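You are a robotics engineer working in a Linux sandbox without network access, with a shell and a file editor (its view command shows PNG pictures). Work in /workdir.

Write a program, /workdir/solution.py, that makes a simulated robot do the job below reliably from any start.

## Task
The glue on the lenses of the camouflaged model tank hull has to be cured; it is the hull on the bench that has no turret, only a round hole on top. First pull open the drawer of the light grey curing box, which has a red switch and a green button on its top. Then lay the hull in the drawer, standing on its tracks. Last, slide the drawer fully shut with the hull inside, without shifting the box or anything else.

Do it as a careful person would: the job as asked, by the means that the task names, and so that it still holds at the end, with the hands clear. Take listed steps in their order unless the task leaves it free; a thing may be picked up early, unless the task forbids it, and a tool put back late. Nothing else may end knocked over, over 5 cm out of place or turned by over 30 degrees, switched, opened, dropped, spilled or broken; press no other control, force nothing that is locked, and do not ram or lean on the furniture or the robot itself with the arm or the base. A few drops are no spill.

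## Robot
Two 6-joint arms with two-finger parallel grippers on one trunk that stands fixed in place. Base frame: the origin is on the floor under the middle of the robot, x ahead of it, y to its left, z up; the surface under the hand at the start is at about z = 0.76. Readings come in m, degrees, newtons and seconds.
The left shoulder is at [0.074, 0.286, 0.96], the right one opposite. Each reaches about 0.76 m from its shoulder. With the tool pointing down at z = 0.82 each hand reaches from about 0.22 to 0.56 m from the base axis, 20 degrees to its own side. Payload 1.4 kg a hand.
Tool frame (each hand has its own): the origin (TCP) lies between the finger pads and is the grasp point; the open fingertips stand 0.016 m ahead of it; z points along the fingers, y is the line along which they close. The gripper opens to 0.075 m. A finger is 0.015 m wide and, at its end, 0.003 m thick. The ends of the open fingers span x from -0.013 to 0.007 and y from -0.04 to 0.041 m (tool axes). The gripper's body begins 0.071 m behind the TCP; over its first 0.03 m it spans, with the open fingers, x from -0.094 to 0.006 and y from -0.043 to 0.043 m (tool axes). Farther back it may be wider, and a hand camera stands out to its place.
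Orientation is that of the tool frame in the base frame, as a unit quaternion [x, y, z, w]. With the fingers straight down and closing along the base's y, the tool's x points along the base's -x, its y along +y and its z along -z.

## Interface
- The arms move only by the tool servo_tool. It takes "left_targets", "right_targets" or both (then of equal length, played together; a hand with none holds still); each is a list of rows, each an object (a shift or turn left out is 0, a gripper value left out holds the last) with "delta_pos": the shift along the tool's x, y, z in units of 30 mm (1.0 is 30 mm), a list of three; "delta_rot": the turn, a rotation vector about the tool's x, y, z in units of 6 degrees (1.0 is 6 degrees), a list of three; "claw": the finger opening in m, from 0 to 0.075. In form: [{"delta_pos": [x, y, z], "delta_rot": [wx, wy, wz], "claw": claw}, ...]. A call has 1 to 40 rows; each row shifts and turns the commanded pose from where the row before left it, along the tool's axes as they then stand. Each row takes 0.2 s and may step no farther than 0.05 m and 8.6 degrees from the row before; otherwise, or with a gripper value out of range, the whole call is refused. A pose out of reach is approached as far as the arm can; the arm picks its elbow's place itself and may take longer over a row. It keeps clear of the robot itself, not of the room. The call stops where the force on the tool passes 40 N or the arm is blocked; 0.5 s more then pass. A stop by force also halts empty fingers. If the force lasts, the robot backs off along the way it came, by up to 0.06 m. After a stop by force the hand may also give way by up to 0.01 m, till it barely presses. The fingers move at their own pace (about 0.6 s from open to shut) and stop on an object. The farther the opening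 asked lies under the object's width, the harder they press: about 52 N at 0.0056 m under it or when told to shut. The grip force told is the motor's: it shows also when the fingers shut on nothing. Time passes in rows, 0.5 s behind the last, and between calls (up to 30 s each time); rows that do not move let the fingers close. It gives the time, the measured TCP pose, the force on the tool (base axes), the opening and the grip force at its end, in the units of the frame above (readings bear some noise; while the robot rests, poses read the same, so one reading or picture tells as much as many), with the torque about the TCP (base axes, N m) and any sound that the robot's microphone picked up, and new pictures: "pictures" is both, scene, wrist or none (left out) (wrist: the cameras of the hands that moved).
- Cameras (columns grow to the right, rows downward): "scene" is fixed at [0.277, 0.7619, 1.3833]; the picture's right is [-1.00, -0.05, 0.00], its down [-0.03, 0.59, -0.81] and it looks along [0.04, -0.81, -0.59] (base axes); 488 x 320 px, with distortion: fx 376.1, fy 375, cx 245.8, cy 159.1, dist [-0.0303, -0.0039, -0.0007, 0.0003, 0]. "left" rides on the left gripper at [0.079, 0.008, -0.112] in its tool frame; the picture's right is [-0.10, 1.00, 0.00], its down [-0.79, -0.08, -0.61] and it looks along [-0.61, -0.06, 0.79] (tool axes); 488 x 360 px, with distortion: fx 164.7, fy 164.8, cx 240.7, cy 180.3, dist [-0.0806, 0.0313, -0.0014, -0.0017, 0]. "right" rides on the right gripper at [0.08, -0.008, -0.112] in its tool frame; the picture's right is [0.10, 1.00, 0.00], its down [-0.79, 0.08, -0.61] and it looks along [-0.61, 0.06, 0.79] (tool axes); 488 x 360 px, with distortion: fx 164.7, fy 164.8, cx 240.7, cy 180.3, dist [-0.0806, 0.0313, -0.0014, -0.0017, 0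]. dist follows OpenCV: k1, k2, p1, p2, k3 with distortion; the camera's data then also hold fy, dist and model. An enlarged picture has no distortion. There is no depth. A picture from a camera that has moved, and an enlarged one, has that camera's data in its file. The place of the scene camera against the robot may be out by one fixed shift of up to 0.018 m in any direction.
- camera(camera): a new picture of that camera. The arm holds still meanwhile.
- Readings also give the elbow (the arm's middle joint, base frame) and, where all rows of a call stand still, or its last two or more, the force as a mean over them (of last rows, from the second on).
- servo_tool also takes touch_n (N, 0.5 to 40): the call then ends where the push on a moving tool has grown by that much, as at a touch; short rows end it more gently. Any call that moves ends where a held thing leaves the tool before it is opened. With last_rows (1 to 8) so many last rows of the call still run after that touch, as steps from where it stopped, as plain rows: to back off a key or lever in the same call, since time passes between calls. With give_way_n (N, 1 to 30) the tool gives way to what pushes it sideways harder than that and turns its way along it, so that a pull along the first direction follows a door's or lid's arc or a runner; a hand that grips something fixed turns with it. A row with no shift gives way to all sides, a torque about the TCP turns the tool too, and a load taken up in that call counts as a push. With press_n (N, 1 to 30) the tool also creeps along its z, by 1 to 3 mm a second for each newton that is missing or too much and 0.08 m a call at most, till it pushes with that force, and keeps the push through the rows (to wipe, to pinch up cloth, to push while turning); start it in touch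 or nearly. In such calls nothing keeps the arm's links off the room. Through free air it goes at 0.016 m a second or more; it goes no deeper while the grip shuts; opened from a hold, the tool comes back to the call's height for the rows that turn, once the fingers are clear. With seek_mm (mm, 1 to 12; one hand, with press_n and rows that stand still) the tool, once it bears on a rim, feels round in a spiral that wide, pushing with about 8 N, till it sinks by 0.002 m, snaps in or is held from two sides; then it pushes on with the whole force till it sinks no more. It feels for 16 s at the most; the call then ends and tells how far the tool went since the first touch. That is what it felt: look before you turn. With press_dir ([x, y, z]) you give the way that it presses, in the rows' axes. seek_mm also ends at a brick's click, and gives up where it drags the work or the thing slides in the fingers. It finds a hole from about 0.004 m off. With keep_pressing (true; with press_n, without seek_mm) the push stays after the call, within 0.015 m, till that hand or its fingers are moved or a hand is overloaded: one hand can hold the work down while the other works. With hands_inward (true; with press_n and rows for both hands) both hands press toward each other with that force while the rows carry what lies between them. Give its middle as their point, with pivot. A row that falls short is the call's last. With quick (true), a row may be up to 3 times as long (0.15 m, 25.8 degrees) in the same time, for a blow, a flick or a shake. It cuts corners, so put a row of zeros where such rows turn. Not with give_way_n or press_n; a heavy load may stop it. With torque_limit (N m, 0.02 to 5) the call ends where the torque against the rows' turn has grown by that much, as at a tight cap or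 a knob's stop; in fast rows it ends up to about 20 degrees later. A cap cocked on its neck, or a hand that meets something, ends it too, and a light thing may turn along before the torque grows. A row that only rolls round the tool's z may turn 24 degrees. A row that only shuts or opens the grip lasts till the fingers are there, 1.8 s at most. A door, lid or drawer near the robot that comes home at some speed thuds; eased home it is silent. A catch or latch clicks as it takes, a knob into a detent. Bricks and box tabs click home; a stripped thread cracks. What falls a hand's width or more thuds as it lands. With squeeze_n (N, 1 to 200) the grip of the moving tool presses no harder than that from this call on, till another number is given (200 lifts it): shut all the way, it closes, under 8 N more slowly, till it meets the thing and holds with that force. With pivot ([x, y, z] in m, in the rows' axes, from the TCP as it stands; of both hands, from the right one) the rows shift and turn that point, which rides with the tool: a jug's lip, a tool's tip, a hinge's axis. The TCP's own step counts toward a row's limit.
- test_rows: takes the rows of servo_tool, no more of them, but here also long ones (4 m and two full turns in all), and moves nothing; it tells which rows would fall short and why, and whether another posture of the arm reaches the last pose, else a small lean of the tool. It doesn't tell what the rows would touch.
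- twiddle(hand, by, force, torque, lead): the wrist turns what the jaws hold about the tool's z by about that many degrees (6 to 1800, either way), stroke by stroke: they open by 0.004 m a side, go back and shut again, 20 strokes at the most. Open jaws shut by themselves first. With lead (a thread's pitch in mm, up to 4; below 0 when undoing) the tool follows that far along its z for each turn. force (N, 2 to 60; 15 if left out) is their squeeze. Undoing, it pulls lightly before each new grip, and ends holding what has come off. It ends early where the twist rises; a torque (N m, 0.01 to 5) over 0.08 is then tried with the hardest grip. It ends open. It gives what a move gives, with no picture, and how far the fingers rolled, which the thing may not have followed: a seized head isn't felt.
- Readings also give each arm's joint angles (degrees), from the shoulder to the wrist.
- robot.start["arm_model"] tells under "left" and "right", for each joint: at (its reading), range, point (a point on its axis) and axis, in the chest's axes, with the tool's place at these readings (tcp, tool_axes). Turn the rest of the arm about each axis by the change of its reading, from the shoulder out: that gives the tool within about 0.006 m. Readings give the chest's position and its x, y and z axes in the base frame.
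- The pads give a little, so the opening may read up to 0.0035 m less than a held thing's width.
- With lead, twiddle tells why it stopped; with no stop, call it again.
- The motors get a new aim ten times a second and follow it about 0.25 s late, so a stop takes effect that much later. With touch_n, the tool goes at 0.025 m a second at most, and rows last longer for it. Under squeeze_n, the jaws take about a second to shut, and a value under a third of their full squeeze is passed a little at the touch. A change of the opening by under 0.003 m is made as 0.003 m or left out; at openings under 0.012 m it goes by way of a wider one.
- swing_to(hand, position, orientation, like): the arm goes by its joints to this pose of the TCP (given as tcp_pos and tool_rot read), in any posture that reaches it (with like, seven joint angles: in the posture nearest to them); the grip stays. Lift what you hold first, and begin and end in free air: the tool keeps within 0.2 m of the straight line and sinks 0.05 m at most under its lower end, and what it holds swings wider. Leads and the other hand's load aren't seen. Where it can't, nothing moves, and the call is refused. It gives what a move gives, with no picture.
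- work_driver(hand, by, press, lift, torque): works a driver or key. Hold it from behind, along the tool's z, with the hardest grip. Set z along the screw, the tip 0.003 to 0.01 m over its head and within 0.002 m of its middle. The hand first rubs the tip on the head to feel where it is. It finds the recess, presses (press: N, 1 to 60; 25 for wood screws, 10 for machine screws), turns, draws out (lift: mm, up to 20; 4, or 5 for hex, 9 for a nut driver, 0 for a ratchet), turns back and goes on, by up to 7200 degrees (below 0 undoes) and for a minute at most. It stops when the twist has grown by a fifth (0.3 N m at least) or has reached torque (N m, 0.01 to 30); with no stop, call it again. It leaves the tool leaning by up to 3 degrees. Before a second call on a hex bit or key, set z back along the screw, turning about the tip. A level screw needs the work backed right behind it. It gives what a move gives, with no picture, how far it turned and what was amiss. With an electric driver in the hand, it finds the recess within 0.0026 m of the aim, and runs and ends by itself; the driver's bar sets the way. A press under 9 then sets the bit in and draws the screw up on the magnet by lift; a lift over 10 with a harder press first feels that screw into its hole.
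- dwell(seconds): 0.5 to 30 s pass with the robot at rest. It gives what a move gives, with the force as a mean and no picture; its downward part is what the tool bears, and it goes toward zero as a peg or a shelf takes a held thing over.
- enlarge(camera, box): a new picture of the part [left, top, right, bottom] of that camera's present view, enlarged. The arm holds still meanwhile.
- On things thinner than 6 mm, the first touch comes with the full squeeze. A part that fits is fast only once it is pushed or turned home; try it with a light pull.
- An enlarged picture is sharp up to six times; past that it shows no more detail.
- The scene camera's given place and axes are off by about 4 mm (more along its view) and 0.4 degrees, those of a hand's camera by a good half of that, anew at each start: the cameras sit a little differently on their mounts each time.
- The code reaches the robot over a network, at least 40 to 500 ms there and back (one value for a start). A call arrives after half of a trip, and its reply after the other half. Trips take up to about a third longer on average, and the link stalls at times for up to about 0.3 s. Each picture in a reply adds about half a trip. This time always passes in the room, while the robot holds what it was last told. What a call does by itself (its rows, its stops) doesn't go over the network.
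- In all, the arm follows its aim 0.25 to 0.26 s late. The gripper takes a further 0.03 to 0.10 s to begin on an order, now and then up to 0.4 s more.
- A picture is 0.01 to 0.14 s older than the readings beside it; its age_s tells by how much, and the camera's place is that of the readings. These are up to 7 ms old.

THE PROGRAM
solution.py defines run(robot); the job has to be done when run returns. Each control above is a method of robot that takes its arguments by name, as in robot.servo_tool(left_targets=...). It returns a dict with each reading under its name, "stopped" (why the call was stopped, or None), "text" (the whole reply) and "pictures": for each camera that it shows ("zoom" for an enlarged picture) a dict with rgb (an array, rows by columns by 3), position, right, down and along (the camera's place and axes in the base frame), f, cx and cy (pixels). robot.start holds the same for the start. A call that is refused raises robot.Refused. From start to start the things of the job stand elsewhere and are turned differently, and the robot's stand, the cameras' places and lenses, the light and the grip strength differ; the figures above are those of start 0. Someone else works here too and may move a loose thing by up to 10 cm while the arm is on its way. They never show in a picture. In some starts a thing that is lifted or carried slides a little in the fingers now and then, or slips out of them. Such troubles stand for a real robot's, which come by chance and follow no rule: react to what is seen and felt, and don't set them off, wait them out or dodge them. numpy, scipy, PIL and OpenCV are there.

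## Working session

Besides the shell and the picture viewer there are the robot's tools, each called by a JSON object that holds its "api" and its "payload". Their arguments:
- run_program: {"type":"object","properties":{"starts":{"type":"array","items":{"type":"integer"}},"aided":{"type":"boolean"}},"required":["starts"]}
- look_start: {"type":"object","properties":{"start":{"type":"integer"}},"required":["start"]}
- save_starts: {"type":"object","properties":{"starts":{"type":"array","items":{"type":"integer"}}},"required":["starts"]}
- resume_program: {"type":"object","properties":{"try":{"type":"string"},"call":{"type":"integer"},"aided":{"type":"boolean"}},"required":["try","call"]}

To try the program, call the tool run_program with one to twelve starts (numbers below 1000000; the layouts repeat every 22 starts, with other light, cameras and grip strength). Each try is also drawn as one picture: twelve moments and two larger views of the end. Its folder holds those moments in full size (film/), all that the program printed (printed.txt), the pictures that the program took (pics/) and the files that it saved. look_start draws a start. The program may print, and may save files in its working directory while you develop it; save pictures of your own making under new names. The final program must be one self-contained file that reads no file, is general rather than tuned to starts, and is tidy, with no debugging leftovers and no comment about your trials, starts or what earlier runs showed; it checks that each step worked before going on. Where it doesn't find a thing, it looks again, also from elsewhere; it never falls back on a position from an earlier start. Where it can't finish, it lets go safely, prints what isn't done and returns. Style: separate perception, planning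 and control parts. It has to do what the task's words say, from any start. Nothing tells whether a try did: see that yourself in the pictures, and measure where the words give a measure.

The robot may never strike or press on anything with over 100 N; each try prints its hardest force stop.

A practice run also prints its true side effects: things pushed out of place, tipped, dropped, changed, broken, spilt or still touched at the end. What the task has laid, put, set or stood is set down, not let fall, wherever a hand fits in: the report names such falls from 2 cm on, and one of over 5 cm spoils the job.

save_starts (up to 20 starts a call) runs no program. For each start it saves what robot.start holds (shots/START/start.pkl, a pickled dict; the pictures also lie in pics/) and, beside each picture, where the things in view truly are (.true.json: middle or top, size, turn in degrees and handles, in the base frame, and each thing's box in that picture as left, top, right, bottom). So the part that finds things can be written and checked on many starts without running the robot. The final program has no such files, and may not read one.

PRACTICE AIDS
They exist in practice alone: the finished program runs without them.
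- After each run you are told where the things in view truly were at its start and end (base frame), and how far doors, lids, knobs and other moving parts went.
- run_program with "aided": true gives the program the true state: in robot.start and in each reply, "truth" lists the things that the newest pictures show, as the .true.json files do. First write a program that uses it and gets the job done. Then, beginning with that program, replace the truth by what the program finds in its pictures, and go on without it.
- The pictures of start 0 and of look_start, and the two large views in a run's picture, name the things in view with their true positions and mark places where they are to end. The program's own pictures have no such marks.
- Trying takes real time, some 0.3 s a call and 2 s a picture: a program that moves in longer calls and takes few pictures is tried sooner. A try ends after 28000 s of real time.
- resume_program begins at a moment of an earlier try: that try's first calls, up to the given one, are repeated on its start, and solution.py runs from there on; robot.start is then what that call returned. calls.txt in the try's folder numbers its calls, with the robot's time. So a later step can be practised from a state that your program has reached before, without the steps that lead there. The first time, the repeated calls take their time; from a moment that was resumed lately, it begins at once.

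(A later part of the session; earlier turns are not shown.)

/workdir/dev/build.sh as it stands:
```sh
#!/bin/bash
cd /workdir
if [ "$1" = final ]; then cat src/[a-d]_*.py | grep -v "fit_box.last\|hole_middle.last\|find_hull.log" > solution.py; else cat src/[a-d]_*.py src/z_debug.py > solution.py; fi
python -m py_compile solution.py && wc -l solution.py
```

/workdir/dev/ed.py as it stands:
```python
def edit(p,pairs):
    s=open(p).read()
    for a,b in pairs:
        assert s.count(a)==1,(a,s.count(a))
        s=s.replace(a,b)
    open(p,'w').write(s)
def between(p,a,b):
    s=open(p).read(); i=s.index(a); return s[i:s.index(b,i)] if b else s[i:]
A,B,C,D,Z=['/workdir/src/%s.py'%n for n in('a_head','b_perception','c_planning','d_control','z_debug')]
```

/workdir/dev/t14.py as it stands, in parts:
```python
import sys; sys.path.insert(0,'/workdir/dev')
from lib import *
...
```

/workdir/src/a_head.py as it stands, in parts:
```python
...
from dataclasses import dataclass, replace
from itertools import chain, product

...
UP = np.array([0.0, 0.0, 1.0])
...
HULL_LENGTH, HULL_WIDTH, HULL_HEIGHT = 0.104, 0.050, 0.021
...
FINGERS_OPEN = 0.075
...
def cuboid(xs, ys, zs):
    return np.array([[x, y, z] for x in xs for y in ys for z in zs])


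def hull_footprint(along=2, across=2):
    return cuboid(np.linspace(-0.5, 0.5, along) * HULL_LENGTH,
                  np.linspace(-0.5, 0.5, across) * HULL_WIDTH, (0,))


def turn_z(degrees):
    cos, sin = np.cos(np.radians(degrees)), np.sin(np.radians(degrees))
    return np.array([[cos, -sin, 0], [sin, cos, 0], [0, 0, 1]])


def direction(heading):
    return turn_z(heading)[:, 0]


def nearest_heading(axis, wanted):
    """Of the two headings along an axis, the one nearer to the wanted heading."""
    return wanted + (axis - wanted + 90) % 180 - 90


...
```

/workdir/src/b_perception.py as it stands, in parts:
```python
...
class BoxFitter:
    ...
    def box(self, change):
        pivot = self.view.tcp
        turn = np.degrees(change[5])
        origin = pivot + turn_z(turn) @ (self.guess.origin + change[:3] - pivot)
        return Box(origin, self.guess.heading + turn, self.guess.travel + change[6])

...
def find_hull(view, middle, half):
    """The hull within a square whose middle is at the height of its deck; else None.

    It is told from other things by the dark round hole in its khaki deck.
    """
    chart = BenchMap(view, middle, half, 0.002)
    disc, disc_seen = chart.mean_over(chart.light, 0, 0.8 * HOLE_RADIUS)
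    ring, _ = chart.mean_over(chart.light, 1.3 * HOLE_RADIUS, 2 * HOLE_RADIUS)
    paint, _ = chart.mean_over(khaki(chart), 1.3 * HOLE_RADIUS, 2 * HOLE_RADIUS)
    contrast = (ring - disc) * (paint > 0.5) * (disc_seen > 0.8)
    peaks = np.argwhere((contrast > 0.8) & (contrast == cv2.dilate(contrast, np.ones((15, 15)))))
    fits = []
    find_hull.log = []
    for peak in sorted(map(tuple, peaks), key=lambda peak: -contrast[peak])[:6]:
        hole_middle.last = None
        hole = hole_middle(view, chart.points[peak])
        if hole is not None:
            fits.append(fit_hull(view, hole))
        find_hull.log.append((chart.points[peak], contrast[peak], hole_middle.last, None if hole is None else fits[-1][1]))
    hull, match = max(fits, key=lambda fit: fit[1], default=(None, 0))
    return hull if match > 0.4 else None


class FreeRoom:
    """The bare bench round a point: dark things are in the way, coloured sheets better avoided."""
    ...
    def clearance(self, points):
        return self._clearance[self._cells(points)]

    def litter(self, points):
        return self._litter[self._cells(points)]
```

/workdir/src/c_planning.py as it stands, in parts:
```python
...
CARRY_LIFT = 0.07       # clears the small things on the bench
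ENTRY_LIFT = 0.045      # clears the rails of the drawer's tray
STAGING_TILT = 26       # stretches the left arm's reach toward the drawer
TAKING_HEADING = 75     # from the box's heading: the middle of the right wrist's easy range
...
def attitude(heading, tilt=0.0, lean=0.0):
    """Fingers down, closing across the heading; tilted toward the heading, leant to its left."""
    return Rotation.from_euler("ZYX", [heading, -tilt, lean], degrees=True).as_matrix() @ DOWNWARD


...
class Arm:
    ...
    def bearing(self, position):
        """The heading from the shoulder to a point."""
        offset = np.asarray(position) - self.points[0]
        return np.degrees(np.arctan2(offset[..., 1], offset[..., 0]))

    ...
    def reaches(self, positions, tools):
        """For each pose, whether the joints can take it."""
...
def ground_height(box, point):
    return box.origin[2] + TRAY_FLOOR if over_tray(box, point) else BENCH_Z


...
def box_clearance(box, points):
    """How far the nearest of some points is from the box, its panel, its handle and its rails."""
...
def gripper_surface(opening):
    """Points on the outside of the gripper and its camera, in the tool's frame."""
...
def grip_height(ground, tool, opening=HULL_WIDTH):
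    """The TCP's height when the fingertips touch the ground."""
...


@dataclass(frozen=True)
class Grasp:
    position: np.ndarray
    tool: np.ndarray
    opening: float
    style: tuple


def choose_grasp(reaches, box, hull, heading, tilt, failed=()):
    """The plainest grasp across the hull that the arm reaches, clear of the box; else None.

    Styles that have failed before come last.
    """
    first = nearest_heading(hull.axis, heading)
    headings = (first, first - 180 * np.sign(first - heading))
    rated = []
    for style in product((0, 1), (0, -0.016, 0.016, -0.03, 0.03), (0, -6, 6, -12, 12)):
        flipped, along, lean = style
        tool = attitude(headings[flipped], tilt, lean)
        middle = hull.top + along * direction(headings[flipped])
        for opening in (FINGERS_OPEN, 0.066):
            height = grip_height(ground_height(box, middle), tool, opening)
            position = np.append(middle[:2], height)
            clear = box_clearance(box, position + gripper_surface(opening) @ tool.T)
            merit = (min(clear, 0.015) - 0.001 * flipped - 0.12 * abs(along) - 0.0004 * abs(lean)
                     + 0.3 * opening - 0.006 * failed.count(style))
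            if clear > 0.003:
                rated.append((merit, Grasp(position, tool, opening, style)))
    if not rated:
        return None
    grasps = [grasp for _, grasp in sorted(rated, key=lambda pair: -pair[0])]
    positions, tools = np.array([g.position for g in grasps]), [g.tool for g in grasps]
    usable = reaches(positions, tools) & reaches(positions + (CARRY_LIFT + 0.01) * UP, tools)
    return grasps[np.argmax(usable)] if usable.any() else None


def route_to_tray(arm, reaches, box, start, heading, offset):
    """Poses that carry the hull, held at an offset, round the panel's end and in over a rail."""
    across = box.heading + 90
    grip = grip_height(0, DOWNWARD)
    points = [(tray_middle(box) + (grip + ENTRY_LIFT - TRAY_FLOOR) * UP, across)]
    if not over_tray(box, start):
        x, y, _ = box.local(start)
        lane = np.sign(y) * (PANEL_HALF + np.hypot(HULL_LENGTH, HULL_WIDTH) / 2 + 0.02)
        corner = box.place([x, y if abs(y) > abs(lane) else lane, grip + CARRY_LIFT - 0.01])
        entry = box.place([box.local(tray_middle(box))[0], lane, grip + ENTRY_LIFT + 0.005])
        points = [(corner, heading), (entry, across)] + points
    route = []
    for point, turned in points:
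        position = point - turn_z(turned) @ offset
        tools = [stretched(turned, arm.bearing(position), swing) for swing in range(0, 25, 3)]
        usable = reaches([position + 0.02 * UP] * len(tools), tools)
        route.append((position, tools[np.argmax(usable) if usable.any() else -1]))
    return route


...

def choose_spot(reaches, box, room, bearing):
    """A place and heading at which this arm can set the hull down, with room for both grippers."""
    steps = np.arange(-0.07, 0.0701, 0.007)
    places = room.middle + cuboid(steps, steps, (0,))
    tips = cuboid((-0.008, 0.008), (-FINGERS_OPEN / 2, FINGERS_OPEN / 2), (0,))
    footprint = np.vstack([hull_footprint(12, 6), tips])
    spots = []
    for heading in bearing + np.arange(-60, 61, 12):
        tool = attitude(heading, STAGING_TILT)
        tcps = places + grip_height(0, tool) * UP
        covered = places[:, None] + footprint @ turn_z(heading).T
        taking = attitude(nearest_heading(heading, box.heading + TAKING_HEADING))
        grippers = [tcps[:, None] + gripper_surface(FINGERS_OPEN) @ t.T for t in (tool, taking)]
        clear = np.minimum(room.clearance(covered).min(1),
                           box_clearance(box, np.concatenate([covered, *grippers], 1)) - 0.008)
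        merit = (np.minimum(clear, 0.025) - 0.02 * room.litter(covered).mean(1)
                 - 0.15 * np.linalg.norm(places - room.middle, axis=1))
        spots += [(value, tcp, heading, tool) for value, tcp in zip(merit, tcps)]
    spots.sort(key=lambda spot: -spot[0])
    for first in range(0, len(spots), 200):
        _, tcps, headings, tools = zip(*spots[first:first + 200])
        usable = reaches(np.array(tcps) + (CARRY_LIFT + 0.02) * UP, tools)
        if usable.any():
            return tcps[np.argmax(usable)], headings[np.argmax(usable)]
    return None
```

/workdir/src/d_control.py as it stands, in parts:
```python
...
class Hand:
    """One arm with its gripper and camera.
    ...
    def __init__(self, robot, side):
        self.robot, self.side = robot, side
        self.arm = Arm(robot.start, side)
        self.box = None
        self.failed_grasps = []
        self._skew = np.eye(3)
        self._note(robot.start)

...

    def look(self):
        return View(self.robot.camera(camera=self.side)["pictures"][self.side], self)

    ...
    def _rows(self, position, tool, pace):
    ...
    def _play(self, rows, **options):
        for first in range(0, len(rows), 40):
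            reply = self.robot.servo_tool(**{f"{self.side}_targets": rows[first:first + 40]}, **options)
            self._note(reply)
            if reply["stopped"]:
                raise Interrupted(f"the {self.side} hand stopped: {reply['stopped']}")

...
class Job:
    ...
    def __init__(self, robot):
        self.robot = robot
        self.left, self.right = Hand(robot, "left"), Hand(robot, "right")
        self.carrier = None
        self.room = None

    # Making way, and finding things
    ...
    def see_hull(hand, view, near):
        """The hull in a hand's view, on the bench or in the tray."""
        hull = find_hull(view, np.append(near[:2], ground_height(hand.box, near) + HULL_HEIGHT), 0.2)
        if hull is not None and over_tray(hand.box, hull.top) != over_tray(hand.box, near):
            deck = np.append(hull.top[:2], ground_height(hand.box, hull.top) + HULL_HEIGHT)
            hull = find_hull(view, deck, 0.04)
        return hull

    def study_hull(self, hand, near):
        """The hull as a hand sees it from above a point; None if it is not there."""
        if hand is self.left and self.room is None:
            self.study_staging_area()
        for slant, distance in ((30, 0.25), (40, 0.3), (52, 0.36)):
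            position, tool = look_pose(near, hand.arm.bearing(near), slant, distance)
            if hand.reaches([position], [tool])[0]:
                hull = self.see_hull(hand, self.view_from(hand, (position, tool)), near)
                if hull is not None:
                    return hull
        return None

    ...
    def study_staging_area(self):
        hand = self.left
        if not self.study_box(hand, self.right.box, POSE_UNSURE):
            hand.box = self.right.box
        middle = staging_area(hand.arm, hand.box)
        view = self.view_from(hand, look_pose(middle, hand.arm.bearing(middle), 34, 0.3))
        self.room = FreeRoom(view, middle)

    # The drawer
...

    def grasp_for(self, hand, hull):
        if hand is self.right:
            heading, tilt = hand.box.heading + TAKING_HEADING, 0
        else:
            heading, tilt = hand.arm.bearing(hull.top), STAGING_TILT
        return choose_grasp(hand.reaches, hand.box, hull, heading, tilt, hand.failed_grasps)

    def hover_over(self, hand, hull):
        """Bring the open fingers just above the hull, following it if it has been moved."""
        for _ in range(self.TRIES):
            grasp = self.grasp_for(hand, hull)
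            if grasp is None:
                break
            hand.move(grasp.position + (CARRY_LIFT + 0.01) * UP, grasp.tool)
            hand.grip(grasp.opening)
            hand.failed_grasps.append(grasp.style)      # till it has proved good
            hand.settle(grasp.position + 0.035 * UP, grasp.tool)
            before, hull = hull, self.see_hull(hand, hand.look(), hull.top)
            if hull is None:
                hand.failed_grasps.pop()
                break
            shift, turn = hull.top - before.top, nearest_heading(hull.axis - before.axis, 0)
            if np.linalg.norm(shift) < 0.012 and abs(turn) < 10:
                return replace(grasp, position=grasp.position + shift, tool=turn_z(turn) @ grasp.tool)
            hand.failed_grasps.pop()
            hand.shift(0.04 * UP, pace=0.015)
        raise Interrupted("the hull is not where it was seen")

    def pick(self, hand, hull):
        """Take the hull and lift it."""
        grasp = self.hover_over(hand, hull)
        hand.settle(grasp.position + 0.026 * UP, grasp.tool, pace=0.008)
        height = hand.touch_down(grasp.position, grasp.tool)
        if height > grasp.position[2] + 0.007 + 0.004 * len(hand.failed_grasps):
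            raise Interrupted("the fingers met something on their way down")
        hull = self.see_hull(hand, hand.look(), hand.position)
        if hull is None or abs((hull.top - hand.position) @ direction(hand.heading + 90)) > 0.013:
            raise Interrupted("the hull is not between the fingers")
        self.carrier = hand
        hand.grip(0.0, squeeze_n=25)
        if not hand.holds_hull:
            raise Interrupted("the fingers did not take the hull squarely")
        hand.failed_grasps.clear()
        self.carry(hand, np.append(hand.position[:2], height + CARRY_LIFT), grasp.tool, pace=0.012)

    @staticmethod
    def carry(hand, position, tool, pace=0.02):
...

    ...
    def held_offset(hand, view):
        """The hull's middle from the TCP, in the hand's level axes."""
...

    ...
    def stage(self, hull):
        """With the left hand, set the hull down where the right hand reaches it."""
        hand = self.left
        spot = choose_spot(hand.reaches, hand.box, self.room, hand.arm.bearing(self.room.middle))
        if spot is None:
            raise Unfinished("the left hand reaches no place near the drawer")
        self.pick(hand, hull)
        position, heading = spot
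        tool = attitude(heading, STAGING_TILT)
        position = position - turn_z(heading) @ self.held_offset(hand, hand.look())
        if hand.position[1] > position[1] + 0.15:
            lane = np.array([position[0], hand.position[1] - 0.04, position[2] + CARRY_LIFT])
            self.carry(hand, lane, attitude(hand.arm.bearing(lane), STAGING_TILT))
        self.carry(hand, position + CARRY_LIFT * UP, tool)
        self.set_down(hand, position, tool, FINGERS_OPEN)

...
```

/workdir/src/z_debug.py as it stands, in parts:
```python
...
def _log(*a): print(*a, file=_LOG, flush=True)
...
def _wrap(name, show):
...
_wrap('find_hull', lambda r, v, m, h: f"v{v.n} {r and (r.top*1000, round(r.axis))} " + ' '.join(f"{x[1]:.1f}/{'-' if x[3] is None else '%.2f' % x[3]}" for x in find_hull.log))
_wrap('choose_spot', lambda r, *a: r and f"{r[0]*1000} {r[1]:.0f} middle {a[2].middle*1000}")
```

```bash
cd /workdir && python - <<'E'
import re,glob
rows=[]
for f in sorted(glob.glob('runs/01[0-3]*/log.txt')):
    for l in open(f):
        if 'find_hull' in l:
            for m in re.finditer(r'(\d\.\d)/(-?\d\.\d\d)',l):
                if 0.2<float(m.group(2))<0.7: rows.append((float(m.group(2)),f[5:17],l.split()[1],m.group(1)))
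print(' | '.join(' '.join(map(str,r)) for r in sorted(rows)))
E
python - <<'E'
import sys; sys.path.insert(0,'/workdir/dev')
from ed import *
edit(B,[('match > 0.4','match > 0.5')])
edit(C,[
('STAGING_TILT = 26       # stretches','STAGING_TILTS = (26, 13, 0)     # a tilt stretches'),
(between(C,'@dataclass(frozen=True)\nclass Grasp','def route_to_tray'),
'''@dataclass(frozen=True)
class Grasp:
    position: np.ndarray
    tool: np.ndarray
    opening: float
    tilt: float
    style: tuple


def rank_grasps(box, hull, heading, tilts, failed):
    """Grasps across the hull that keep clear of the box, the plainest first, failed styles last.

    tilts gives a merit for each tilt that may be used.
    """
    first = nearest_heading(hull.axis, heading)
    headings = (first, first - 180 * np.sign(first - heading))
    rated = []
    for style in product((0, 1), (0, -0.016, 0.016, -0.03, 0.03), (0, -6, 6, -12, 12)):
        flipped, along, lean = style
        middle = hull.top + along * direction(headings[flipped])
        plainness = -0.001 * flipped - 0.12 * abs(along) - 0.0004 * abs(lean)
        for tilt, opening in product(tilts, (FINGERS_OPEN, 0.066)):
            tool = attitude(headings[flipped], tilt, lean)
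            position = np.append(middle[:2], grip_height(ground_height(box, middle), tool, opening))
            clear = box_clearance(box, position + gripper_surface(opening) @ tool.T)
            merit = min(clear, 0.015) + plainness + tilts[tilt] + 0.3 * opening
            if clear > 0.003:
                grasp = Grasp(position, tool, opening, tilt, style)
                rated.append((merit - 0.006 * failed.count(style), grasp))
    return [grasp for _, grasp in sorted(rated, key=lambda pair: -pair[0])]


'''),
(between(C,'def choose_spot',None),
'''@dataclass(frozen=True)
class Spot:
    position: np.ndarray
    heading: float
    merit: float


def choose_spot(reaches, box, room, bearing, tilt):
    """Where a hand with this tilt can set the hull down with room for both grippers; else None."""
    steps = np.arange(-0.07, 0.0701, 0.007)
    places = room.middle + cuboid(steps, steps, (0,))
    tips = cuboid((-0.008, 0.008), (-FINGERS_OPEN / 2, FINGERS_OPEN / 2), (0,))
    footprint = np.vstack([hull_footprint(12, 6), tips])
    spots = []
    for heading in bearing + np.arange(-60, 61, 12):
        giving = attitude(heading, tilt)
        taking = attitude(nearest_heading(heading, box.heading + TAKING_HEADING))
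        tcps = places + grip_height(0, giving) * UP
        covered = places[:, None] + footprint @ turn_z(heading).T
        grippers = [tcps[:, None] + gripper_surface(FINGERS_OPEN) @ t.T for t in (giving, taking)]
        clear = np.minimum(room.clearance(covered).min(1),
                           box_clearance(box, np.concatenate([covered, *grippers], 1)) - 0.008)
        merits = (np.minimum(clear, 0.025) - 0.02 * room.litter(covered).mean(1)
                  - 0.15 * np.linalg.norm(places - room.middle, axis=1))
        spots += [Spot(tcp, heading, merit) for tcp, merit in zip(tcps, merits)]
    spots.sort(key=lambda spot: -spot.merit)
    for first in range(0, 1000, 200):
        batch = spots[first:first + 200]
        usable = reaches([spot.position + (CARRY_LIFT + 0.02) * UP for spot in batch],
                         [attitude(spot.heading, tilt) for spot in batch])
        if usable.any():
            return batch[np.argmax(usable)]
    return None


''')])
edit(D,[
('''    def look(self):''','''    def first_in_reach(self, grasps):
        """The first of some grasps that the arm can come down to from above; else None."""
        lift = (CARRY_LIFT + 0.01) * UP
        for first in range(0, len(grasps), 50):
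            batch = grasps[first:first + 50]
            positions, tools = np.array([g.position for g in batch]), [g.tool for g in batch]
            for grasp in compress(batch, self.reaches(positions + lift, tools)):
                down = {"delta_pos": (-grasp.tool.T @ (lift + 0.012 * UP) / 0.03).tolist()}
                rows = self._rows(grasp.position + lift, grasp.tool, pace=0.1) + [down]
                if "fall short" not in self.robot.test_rows(**{self._targets: rows})["text"]:
                    return grasp
        return None

    def look(self):'''),
('''        self.box = None
        self.failed''','''        self._targets = f"{side}_targets"
        self.box = None
        self.failed'''),
('**{f"{self.side}_targets": rows[first:first + 40]}','**{self._targets: rows[first:first + 40]}'),
('''        self.room = None
''','''        self.spots = None       # for each tilt, where the left hand can set the hull down
'''),
('hand is self.left and self.room is None','hand is self.left and self.spots is None'),
('''        self.room = FreeRoom(view, middle)
''','''        room, bearing = FreeRoom(view, middle), hand.arm.bearing(middle)
        spots = {tilt: choose_spot(hand.reaches, hand.box, room, bearing, tilt)
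                 for tilt in STAGING_TILTS}
        self.spots = {tilt: spot for tilt, spot in spots.items() if spot is not None}
'''),
(between(D,'    def grasp_for(','    def hover_over('),
'''    def grasp_for(self, hand, hull):
        if hand is self.right:
            heading, tilts = hand.box.heading + TAKING_HEADING, {0: 0.0}
        else:
            heading = hand.arm.bearing(hull.top)
            tilts = {tilt: spot.merit + 0.0001 * tilt for tilt, spot in self.spots.items()}
        return hand.first_in_reach(rank_grasps(hand.box, hull, heading, tilts, hand.failed_grasps))

'''),
('"""Take the hull and lift it."""','"""Take the hull and lift it; gives the grasp."""'),
('''grasp.tool, pace=0.012)
''','''grasp.tool, pace=0.012)
        return grasp
'''),
(between(D,'        spot = choose_spot(','        self.carry(hand, position + CARRY_LIFT'),
'''        tilt = self.pick(hand, hull).tilt
        spot = self.spots[tilt]
        tool = attitude(spot.heading, tilt)
        position = spot.position - turn_z(spot.heading) @ self.held_offset(hand, hand.look())
        if hand.position[1] > position[1] + 0.15:
            lane = np.array([position[0], hand.position[1] - 0.04, position[2] + CARRY_LIFT])
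            self.carry(hand, lane, attitude(hand.arm.bearing(lane), tilt))
'''),
('+ HULL_HEIGHT), 0.2)','+ HULL_HEIGHT), 0.16)'),
])
edit(A,[('import chain, product','import chain, compress, product')])
edit(Z,[(between(Z,"_wrap('choose_spot'",None),'''_wrap('choose_spot', lambda r, *a: r and f"tilt {a[4]} {r.position*1000} {r.heading:.0f} merit {r.merit*1000:.1f} middle {a[2].middle*1000}")
_first0 = Hand.first_in_reach
def _first(self, grasps):
    g = _first0(self, grasps); _log('    grasp', g and (g.style, g.tilt, g.opening, [x is g for x in grasps].index(True)), 'of', len(grasps)); return g
Hand.first_in_reach = _first
''')])
E
dev/build.sh
```

```text
0.21 011_start112 v12 1.0 | 0.22 011_start113 v12 1.1 | 0.22 012_start120 v10 1.2 | 0.22 012_start120 v9 0.9 | 0.27 012_start120 v10 1.3 | 0.38 013_start118 v11 1.0 | 0.4 012_start118 v11 1.0 | 0.41 013_start125 v9 1.1 | 0.49 011_start116 v14 1.5 | 0.53 011_start115 v14 1.4 | 0.55 011_start115 v9 1.7 | 0.56 012_start117 v10 2.1 | 0.58 010_start1/l v15 1.6 | 0.58 012_start120 v13 1.6 | 0.61 012_start117 v13 1.7 | 0.61 013_start121 v15 2.0 | 0.61 013_start121 v18 1.5 | 0.61 013_start123 v16 2.3 | 0.62 011_start110 v14 1.6 | 0.63 011_start114 v9 1.8 | 0.63 012_start114 v8 1.8 | 0.63 012_start114 v9 2.1 | 0.63 013_start122 v17 1.6 | 0.64 012_start117 v9 2.2 | 0.64 012_start120 v14 1.5 | 0.64 013_start118 v15 1.7 | 0.64 013_start122 v6 1.4 | 0.65 011_start112 v16 1.6 | 0.65 013_start123 v11 1.6 | 0.65 013_start123 v15 2.2 | 0.65 013_start123 v9 2.4 | 0.66 011_start113 v16 1.7 | 0.66 012_start114 v10 2.1 | 0.66 013_start121 v16 2.1 | 0.66 013_start123 v12 2.4 | 0.67 011_start114 v5 1.8 | 0.67 011_start115 v10 2.6 | 0.67 012_start114 v13 1.6 | 0.67 012_start114 v5 1.8 | 0.67 012_start120 v15 1.5 | 0.68 012_start119 v13 1.6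 | 0.68 013_start123 v14 1.7 | 0.68 013_start123 v8 1.7 | 0.69 011_start115 v11 2.3 | 0.69 012_start117 v15 1.6 | 0.69 013_start121 v10 1.8 | 0.69 013_start124 v13 1.8
1281 solution.py
```

{"api": "run_program", "payload": {"starts": [123,126,127,128,129]}}

```text
start 123: the program ran to its end; ended at 224 s after 128 calls; force stops 0; side effects: none; picture: runs/015_start123/film.png
truly, at the start (base frame, m): curing box drawer middle [0.549, -0.18, 0.782], slid to 0.0 (shut 0.0, open 0.15); model tank hull middle [0.317, 0.378, 0.771], turned -106.0 degrees; black tweezers middle [0.277, 0.128, 0.764], turned 82.0 degrees; black tweezers leaf middle [0.272, 0.12, 0.764], turned to -0.0 degrees (shut 0.0, open 2.0); model road wheel middle [0.28, 0.034, 0.762], turned 22.0 degrees; holographic foil sheet middle [0.395, 0.109, 0.76], its own corners [[0.332, 0.135, 0.76], [0.349, 0.058, 0.765], [0.458, 0.082, 0.76], [0.441, 0.16, 0.76]], 100% lying open; model road wheel middle [0.266, 0.032, 0.762], turned 50.0 degrees; used foil sheet middle [0.41, 0.038, 0.76], its own corners [[0.359, 0.057, 0.76], [0.373, -0.001, 0.76], [0.46, 0.019, 0.76], [0.447, 0.078, 0.76]], 100% lying open; taped glue stand middle [0.377, 0.211, 0.779], turned -97.0 degrees; small parts tin middle [0.43, 0.184, 0.769], turned -90.0 degrees; curing box start button middle [0.545, -0.24, 0.867], slid to -0.0 (shut 0.0, open 0.004); curing box power switch middle [0.545, -0.115, 0.866], turned to 8.0 degrees (shut 8.0, open -8.0); foil snippet middle [0.465, 0.238, 0.76], its own corners [[0.455, 0.242, 0.76], [0.457, 0.23, 0.76], [0.475, 0.234, 0.76], [0.473, 0.246, 0.76]], 100% lying open; foil snippet middle [0.466, 0.258, 0.76], its own corners [[0.458, 0.267,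 0.76], [0.456, 0.251, 0.76], [0.474, 0.249, 0.76], [0.476, 0.265, 0.76]], 100% lying open; curing box cord middle [0.417, -0.374, 0.775]; curing box middle [0.6, -0.18, 0.812], turned -90.0 degrees
truly, at the end (base frame, m): curing box drawer middle [0.549, -0.18, 0.782], slid to 0.0 (shut 0.0, open 0.15); model tank hull middle [0.566, -0.183, 0.783], turned -179.0 degrees; curing box cord middle [0.417, -0.374, 0.775]; curing box start button middle [0.545, -0.24, 0.867], slid to -0.0 (shut 0.0, open 0.004); taped glue stand middle [0.377, 0.211, 0.779], turned -97.0 degrees; curing box plug middle [0.385, -0.545, 0.812], turned 180.0 degrees; fume fan cord middle [0.515, -0.407, 0.779]; outlet box switch middle [0.3, -0.545, 0.801], turned to -8.0 degrees (shut 8.0, open -8.0); foil snippet middle [0.466, 0.258, 0.76], its own corners [[0.458, 0.267, 0.76], [0.456, 0.251, 0.76], [0.474, 0.249, 0.76], [0.476, 0.265, 0.76]], 100% lying open; foil snippet middle [0.465, 0.238, 0.76], its own corners [[0.455, 0.242, 0.76], [0.457, 0.23, 0.76], [0.475, 0.234, 0.76], [0.473, 0.246, 0.76]], 100% lying open; small parts tin middle [0.43, 0.184, 0.769], turned -90.0 degrees; fume fan plug middle [0.49, -0.545, 0.812], turned 180.0 degrees; foil offcut middle [0.508, 0.251, 0.76], its own corners [[0.48, 0.291, 0.76], [0.489, 0.207, 0.76], [0.533, 0.211, 0.76], [0.535, 0.297, 0.76]], 100% lying open; black tweezers middle [0.277, 0.128, 0.764], turned 82.0 degrees; black tweezers leaf middle [0.272, 0.12, 0.764], turned to -0.0 degrees (shut 0.0, open 2.0); curing box power switch middle [0.545, -0.115, 0.866], turned to 8.0 degrees (shut 8.0, open -8.0)
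truly, parts that move: curing box drawer slides from 0 (shut) to 150 (open) mm: 0 at the start, 0 to 139 on the way, 0 at the end; black tweezers leaf turns from 0 (shut) to 2 (open) degrees: -0 at the start, -0 to -0 on the way, -0 at the end; curing box start button slides from 0 (shut) to 4 (open) mm: -0 at the start, -0 to -0 on the way, -0 at the end; curing box power switch turns from 8 (shut) to -8 (open) degrees: 8 at the start, 8 to 8 on the way, 8 at the end; fume fan switch turns from 8 (shut) to -8 (open) degrees: 8 at the start, 8 to 8 on the way, 8 at the end; outlet box switch turns from 8 (shut) to -8 (open) degrees: -8 at the start, -8 to -8 on the way, -8 at the end
Moving the hull: the fingers met something on their way down.
Done: the hull stands in the shut drawer.

start 126: the program ran to its end; ended at 218 s after 135 calls; force stops 0; side effects: none; picture: runs/015_start126/film.png
truly, at the start (base frame, m): curing box drawer middle [0.549, -0.23, 0.782], slid to 0.0 (shut 0.0, open 0.15); model tank hull middle [0.331, 0.358, 0.771], turned 93.0 degrees; black tweezers middle [0.277, 0.078, 0.764], turned 82.0 degrees; black tweezers leaf middle [0.272, 0.07, 0.764], turned to -0.0 degrees (shut 0.0, open 2.0); model road wheel middle [0.28, -0.016, 0.762], turned 22.0 degrees; model road wheel middle [0.266, -0.018, 0.762], turned 50.0 degrees; holographic foil sheet middle [0.395, 0.059, 0.76], its own corners [[0.332, 0.085, 0.76], [0.349, 0.008, 0.765], [0.458, 0.032, 0.76], [0.441, 0.11, 0.76]], 100% lying open; used foil sheet middle [0.41, -0.012, 0.76], its own corners [[0.359, 0.007, 0.76], [0.373, -0.051, 0.76], [0.46, -0.031, 0.76], [0.447, 0.028, 0.76]], 100% lying open; taped glue stand middle [0.377,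 0.161, 0.779], turned -97.0 degrees; curing box start button middle [0.545, -0.29, 0.867], slid to -0.0 (shut 0.0, open 0.004); small parts tin middle [0.43, 0.134, 0.769], turned -90.0 degrees; curing box power switch middle [0.545, -0.165, 0.866], turned to 8.0 degrees (shut 8.0, open -8.0); curing box cord middle [0.417, -0.424, 0.775]; foil snippet middle [0.465, 0.188, 0.76], its own corners [[0.455, 0.192, 0.76], [0.457, 0.18, 0.76], [0.475, 0.184, 0.76], [0.473, 0.196, 0.76]], 100% lying open; foil snippet middle [0.466, 0.208, 0.76], its own corners [[0.458, 0.217, 0.76], [0.456, 0.201, 0.76], [0.474, 0.199, 0.76], [0.476, 0.215, 0.76]], 100% lying open; curing box middle [0.6, -0.23, 0.812], turned -90.0 degrees
truly, at the end (base frame, m): curing box drawer middle [0.55, -0.23, 0.782], slid to 0.0 (shut 0.0, open 0.15); model tank hull middle [0.59, -0.231, 0.783], turned -1.0 degrees; curing box cord middle [0.417, -0.423, 0.775]; curing box start button middle [0.545, -0.29, 0.867], slid to -0.0 (shut 0.0, open 0.004); glue needle middle [0.379, 0.159, 0.795], turned -90.0 degrees; taped glue stand middle [0.377, 0.161, 0.779], turned -97.0 degrees; fume fan cord middle [0.515, -0.457, 0.779]; foil snippet middle [0.466, 0.208, 0.76], its own corners [[0.458, 0.217, 0.76], [0.456, 0.201, 0.76], [0.474, 0.199, 0.76], [0.476, 0.215, 0.76]], 100% lying open; model road wheel middle [0.426, 0.172, 0.762], turned -69.0 degrees; curing box plug middle [0.385, -0.595, 0.812], turned 180.0 degrees; curing box power switch middle [0.546, -0.165, 0.866], turned to 8.0 degrees (shut 8.0, open -8.0); nearly empty bag of model parts middle [0.375, 0.554, 0.765]; foil snippet middle [0.465, 0.188, 0.76], its own corners [[0.455, 0.192, 0.76], [0.457, 0.18, 0.76], [0.475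, 0.184, 0.76], [0.473, 0.196, 0.76]], 100% lying open; outlet box switch middle [0.3, -0.595, 0.801], turned to -8.0 degrees (shut 8.0, open -8.0); foil offcut middle [0.508, 0.201, 0.76], its own corners [[0.48, 0.241, 0.76], [0.489, 0.157, 0.76], [0.533, 0.161, 0.76], [0.535, 0.247, 0.76]], 100% lying open; small parts tin middle [0.43, 0.134, 0.769], turned -90.0 degrees
truly, parts that move: curing box drawer slides from 0 (shut) to 150 (open) mm: 0 at the start, 0 to 140.7 on the way, 0 at the end; black tweezers leaf turns from 0 (shut) to 2 (open) degrees: -0 at the start, -0 to -0 on the way, -0 at the end; curing box start button slides from 0 (shut) to 4 (open) mm: -0 at the start, -0 to -0 on the way, -0 at the end; curing box power switch turns from 8 (shut) to -8 (open) degrees: 8 at the start, 8 to 8 on the way, 8 at the end; fume fan switch turns from 8 (shut) to -8 (open) degrees: 8 at the start, 8 to 8 on the way, 8 at the end; fan rotor turns from 0 (shut) to 360 (open) degrees: 0 at the start, 0 to 0 on the way, 0 at the end; outlet box switch turns from 8 (shut) to -8 (open) degrees: -8 at the start, -8 to -8 on the way, -8 at the end
Moving the hull: the right hand stopped: stopped in row 5 (right hand): the held thing left the tool; the commanded pose is now the measured one.
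Done: the hull stands in the shut drawer.

start 127: the program ran to its end; ended at 173 s after 113 calls; force stops 0; side effects: none; picture: runs/015_start127/film.png
truly, at the start (base frame, m): curing box drawer middle [0.649, -0.28, 0.782], slid to 0.0 (shut 0.0, open 0.15); model tank hull middle [0.46, 0.332, 0.771], turned 19.0 degrees; black tweezers leaf middle [0.372, 0.021, 0.764], turned to -0.0 degrees (shut 0.0, open 2.0); black tweezers middle [0.377, 0.028, 0.764], turned 82.0 degrees; taped glue stand middle [0.477, 0.111, 0.779], turned -97.0 degrees; holographic foil sheet middle [0.495, 0.009, 0.76], its own corners [[0.432, 0.036, 0.76], [0.449, -0.042, 0.765], [0.558, -0.018, 0.76], [0.541, 0.06, 0.76]], 100% lying open; used foil sheet middle [0.51, -0.062, 0.76], its own corners [[0.459, -0.043, 0.76], [0.473, -0.101, 0.76], [0.56, -0.081, 0.76], [0.547, -0.022, 0.76]], 100% lying open; small parts tin middle [0.53, 0.084, 0.769], turned -90.0 degrees; curing box power switch middle [0.645, -0.215, 0.866], turned to 8.0 degrees (shut 8.0, open -8.0); curing box cord middle [0.517, -0.473, 0.775]; curing box start button middle [0.645, -0.34, 0.867], slid to -0.0 (shut 0.0, open 0.004); foil snippet middle [0.566, 0.158, 0.76], its own corners [[0.558, 0.167, 0.76], [0.556, 0.151, 0.76], [0.574, 0.149, 0.76], [0.576, 0.165, 0.76]], 100% lying open; foil offcut middle [0.608, 0.152, 0.76], its own corners [[0.58, 0.191, 0.76], [0.589, 0.107, 0.76], [0.633, 0.111, 0.76], [0.635, 0.197, 0.76]], 100% lying open; curing box middle [0.7, -0.28, 0.812], turned -90.0 degrees; outlet box switch middle [0.4, -0.645, 0.801], turned to -8.0 degrees (shut 8.0, open -8.0)
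truly, at the end (base frame, m): curing box drawer middle [0.649, -0.28, 0.782], slid to 0.0 (shut 0.0, open 0.15); model tank hull middle [0.671, -0.273, 0.783], turned 1.0 degrees; curing box cord middle [0.517, -0.473, 0.775]; nearly empty bag of model parts middle [0.475, 0.504, 0.765]; curing box start button middle [0.645, -0.34, 0.867], slid to -0.0 (shut 0.0, open 0.004); taped glue stand middle [0.477, 0.111, 0.779], turned -97.0 degrees; outlet box switch middle [0.4, -0.645, 0.801], turned to -8.0 degrees (shut 8.0, open -8.0); model road wheel middle [0.366, -0.068, 0.762], turned 50.0 degrees; model road wheel middle [0.38, -0.066, 0.762], turned 22.0 degrees; curing box plug middle [0.485, -0.645, 0.812], turned 180.0 degrees; foil snippet middle [0.566, 0.158, 0.76], its own corners [[0.558, 0.167, 0.76], [0.556, 0.151, 0.76], [0.574, 0.149, 0.76], [0.576, 0.165, 0.76]], 100% lying open; fume fan cord middle [0.615, -0.507, 0.779]; dusting brush middle [0.612, 0.495, 0.765], turned -86.0 degrees; small parts tin middle [0.53, 0.084, 0.769], turned -90.0 degrees; black tweezers leaf middle [0.372, 0.021, 0.764], turned to -0.0 degrees (shut 0.0, open 2.0); black tweezers middle [0.377, 0.028, 0.764], turned 82.0 degrees
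truly, parts that move: curing box drawer slides from 0 (shut) to 150 (open) mm: 0 at the start, 0 to 138.9 on the way, 0 at the end; black tweezers leaf turns from 0 (shut) to 2 (open) degrees: -0 at the start, -0 to -0 on the way, -0 at the end; curing box power switch turns from 8 (shut) to -8 (open) degrees: 8 at the start, 8 to 8 on the way, 8 at the end; curing box start button slides from 0 (shut) to 4 (open) mm: -0 at the start, -0 to -0 on the way, -0 at the end; outlet box switch turns from 8 (shut) to -8 (open) degrees: -8 at the start, -8 to -8 on the way, -8 at the end; fume fan switch turns from 8 (shut) to -8 (open) degrees: 8 at the start, 8 to 8 on the way, 8 at the end; fan rotor turns from 0 (shut) to 360 (open) degrees: 0 at the start, 0 to 0 on the way, 0 at the end; top bench pedestal drawer slides from 0 (shut) to 455 (open) mm: 0 at the start, 0 to 0 on the way, 0 at the end
Done: the hull stands in the shut drawer.

start 128: the program ran to its end; ended at 297 s after 187 calls; force stops 0; side effects: none; picture: runs/015_start128/film.png
truly, at the start (base frame, m): curing box drawer middle [0.599, -0.18, 0.782], slid to 0.0 (shut 0.0, open 0.15); model tank hull middle [0.535, 0.393, 0.771], turned 46.0 degrees; black tweezers leaf middle [0.322, 0.12, 0.764], turned to -0.0 degrees (shut 0.0, open 2.0); black tweezers middle [0.327, 0.128, 0.764], turned 82.0 degrees; model road wheel middle [0.33, 0.034, 0.762], turned 22.0 degrees; model road wheel middle [0.316, 0.032, 0.762], turned 50.0 degrees; holographic foil sheet middle [0.445, 0.109, 0.76], its own corners [[0.382, 0.135, 0.76], [0.399, 0.058, 0.765], [0.508, 0.082, 0.76], [0.491, 0.16, 0.76]], 100% lying open; taped glue stand middle [0.427, 0.211, 0.779],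 turned -97.0 degrees; used foil sheet middle [0.46, 0.038, 0.76], its own corners [[0.409, 0.057, 0.76], [0.423, -0.001, 0.76], [0.51, 0.019, 0.76], [0.497, 0.078, 0.76]], 100% lying open; curing box start button middle [0.595, -0.24, 0.867], slid to -0.0 (shut 0.0, open 0.004); curing box cord middle [0.467, -0.374, 0.775]; small parts tin middle [0.48, 0.184, 0.769], turned -90.0 degrees; curing box power switch middle [0.595, -0.115, 0.866], turned to 8.0 degrees (shut 8.0, open -8.0); foil snippet middle [0.516, 0.258, 0.76], its own corners [[0.508, 0.267, 0.76], [0.506, 0.251, 0.76], [0.524, 0.249, 0.76], [0.526, 0.265, 0.76]], 100% lying open; curing box middle [0.65, -0.18, 0.812], turned -90.0 degrees; fume fan cord middle [0.565, -0.407, 0.779]
truly, at the end (base frame, m): curing box drawer middle [0.599, -0.18, 0.782], slid to 0.0 (shut 0.0, open 0.15); model tank hull middle [0.62, -0.179, 0.783], turned 0.0 degrees; curing box cord middle [0.467, -0.374, 0.775]; outlet box switch middle [0.35, -0.545, 0.801], turned to -8.0 degrees (shut 8.0, open -8.0); taped glue stand middle [0.427, 0.211, 0.779], turned -97.0 degrees; curing box plug middle [0.435, -0.545, 0.812], turned 180.0 degrees; foil snippet middle [0.516, 0.258, 0.76], its own corners [[0.508, 0.267, 0.76], [0.506, 0.251, 0.76], [0.524, 0.249, 0.76], [0.526, 0.265, 0.76]], 100% lying open; small parts tin middle [0.48, 0.184, 0.769], turned -90.0 degrees; fume fan cord middle [0.565, -0.407, 0.779]; black tweezers leaf middle [0.322, 0.12, 0.764], turned to -0.0 degrees (shut 0.0, open 2.0); black tweezers middle [0.327, 0.128, 0.764], turned 82.0 degrees; fume fan plug middle [0.54, -0.545, 0.812], turned 180.0 degrees; foil offcut middle [0.558, 0.251, 0.76], its own corners [[0.53, 0.291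, 0.76], [0.539, 0.207, 0.76], [0.583, 0.211, 0.76], [0.585, 0.297, 0.76]], 100% lying open; holographic foil sheet middle [0.445, 0.109, 0.76], its own corners [[0.382, 0.135, 0.76], [0.399, 0.058, 0.765], [0.508, 0.082, 0.76], [0.491, 0.16, 0.76]], 100% lying open; nearly empty bag of model parts middle [0.425, 0.604, 0.765]; curing box power switch middle [0.595, -0.115, 0.866], turned to 8.0 degrees (shut 8.0, open -8.0)
truly, parts that move: curing box drawer slides from 0 (shut) to 150 (open) mm: 0 at the start, 0 to 137.3 on the way, 0 at the end; black tweezers leaf turns from 0 (shut) to 2 (open) degrees: -0 at the start, -0 to -0 on the way, -0 at the end; curing box start button slides from 0 (shut) to 4 (open) mm: -0 at the start, -0 to -0 on the way, -0 at the end; curing box power switch turns from 8 (shut) to -8 (open) degrees: 8 at the start, 8 to 8 on the way, 8 at the end; fume fan switch turns from 8 (shut) to -8 (open) degrees: 8 at the start, 8 to 8 on the way, 8 at the end; fan rotor turns from 0 (shut) to 360 (open) degrees: 0 at the start, 0 to 0 on the way, 0 at the end; outlet box switch turns from 8 (shut) to -8 (open) degrees: -8 at the start, -8 to -8 on the way, -8 at the end
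Moving the hull: the right hand stopped: stopped in row 6 (right hand): the held thing left the tool; the commanded pose is now the measured one.
Done: the hull stands in the shut drawer.

start 129: the program ran to its end; ended at 166 s after 119 calls; force stops 0; side effects: none; picture: runs/015_start129/film.png
truly, at the start (base frame, m): curing box drawer middle [0.649, -0.23, 0.782], slid to 0.0 (shut 0.0, open 0.15); model tank hull middle [0.498, 0.321, 0.771], turned -73.0 degrees; black tweezers leaf middle [0.372, 0.07, 0.764], turned to -0.0 degrees (shut 0.0, open 2.0); black tweezers middle [0.377, 0.078, 0.764], turned 82.0 degrees; model road wheel middle [0.366, -0.018, 0.762], turned 50.0 degrees; model road wheel middle [0.38, -0.016, 0.762], turned 22.0 degrees; taped glue stand middle [0.477, 0.161, 0.779], turned -97.0 degrees; holographic foil sheet middle [0.495, 0.059, 0.76], its own corners [[0.432, 0.085, 0.76], [0.449, 0.008, 0.765], [0.558, 0.032, 0.76], [0.541, 0.11, 0.76]], 100% lying open; used foil sheet middle [0.51, -0.012, 0.76], its own corners [[0.459, 0.007, 0.76], [0.473, -0.051, 0.76], [0.56, -0.031, 0.76], [0.547, 0.028, 0.76]], 100% lying open; small parts tin middle [0.53, 0.134, 0.769], turned -90.0 degrees; curing box cord middle [0.517, -0.424, 0.775]; curing box start button middle [0.645, -0.29, 0.867], slid to -0.0 (shut 0.0, open 0.004); foil snippet middle [0.566, 0.208, 0.76], its own corners [[0.558, 0.217, 0.76], [0.556, 0.201, 0.76], [0.574, 0.199, 0.76], [0.576, 0.215, 0.76]], 100% lying open; foil offcut middle [0.608, 0.201, 0.76], its own corners [[0.58, 0.241, 0.76], [0.589, 0.157, 0.76], [0.633, 0.161, 0.76], [0.635, 0.247, 0.76]], 100% lying open; curing box middle [0.7, -0.23, 0.812],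 turned -90.0 degrees; fume fan cord middle [0.615, -0.457, 0.779]
truly, at the end (base frame, m): curing box drawer middle [0.649, -0.23, 0.782], slid to 0.0 (shut 0.0, open 0.15); model tank hull middle [0.664, -0.226, 0.783], turned -180.0 degrees; curing box cord middle [0.517, -0.424, 0.775]; glue needle middle [0.479, 0.159, 0.795], turned -90.0 degrees; outlet box switch middle [0.4, -0.595, 0.801], turned to -8.0 degrees (shut 8.0, open -8.0); taped glue stand middle [0.477, 0.161, 0.779], turned -97.0 degrees; curing box plug middle [0.485, -0.595, 0.812], turned 180.0 degrees; nearly empty bag of model parts middle [0.475, 0.554, 0.765]; model road wheel middle [0.526, 0.172, 0.762], turned -69.0 degrees; foil snippet middle [0.566, 0.208, 0.76], its own corners [[0.558, 0.217, 0.76], [0.556, 0.201, 0.76], [0.574, 0.199, 0.76], [0.576, 0.215, 0.76]], 100% lying open; fume fan cord middle [0.615, -0.457, 0.779]; black tweezers leaf middle [0.372, 0.07, 0.764], turned to -0.0 degrees (shut 0.0, open 2.0); black tweezers middle [0.377, 0.078, 0.764], turned 82.0 degrees; foil snippet middle [0.565, 0.188, 0.76], its own corners [[0.555, 0.192, 0.76], [0.557, 0.18, 0.76], [0.575, 0.184, 0.76], [0.573, 0.196, 0.76]], 100% lying open; model stowage box middle [0.534, 0.14, 0.766], turned 5.0 degrees; small parts tin middle [0.53, 0.134, 0.769], turned -90.0 degrees
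truly, parts that move: curing box drawer slides from 0 (shut) to 150 (open) mm: 0 at the start, 0 to 141.7 on the way, 0 at the end; black tweezers leaf turns from 0 (shut) to 2 (open) degrees: -0 at the start, -0 to -0 on the way, -0 at the end; curing box start button slides from 0 (shut) to 4 (open) mm: -0 at the start, -0 to -0 on the way, -0 at the end; outlet box switch turns from 8 (shut) to -8 (open) degrees: -8 at the start, -8 to -8 on the way, -8 at the end; fume fan switch turns from 8 (shut) to -8 (open) degrees: 8 at the start, 8 to 8 on the way, 8 at the end; fan rotor turns from 0 (shut) to 360 (open) degrees: 0 at the start, 0 to 0 on the way, 0 at the end; curing box power switch turns from 8 (shut) to -8 (open) degrees: 8 at the start, 8 to 8 on the way, 8 at the end; top bench pedestal drawer slides from 0 (shut) to 455 (open) mm: 0 at the start, 0 to 0 on the way, 0 at the end
Done: the hull stands in the shut drawer.
```

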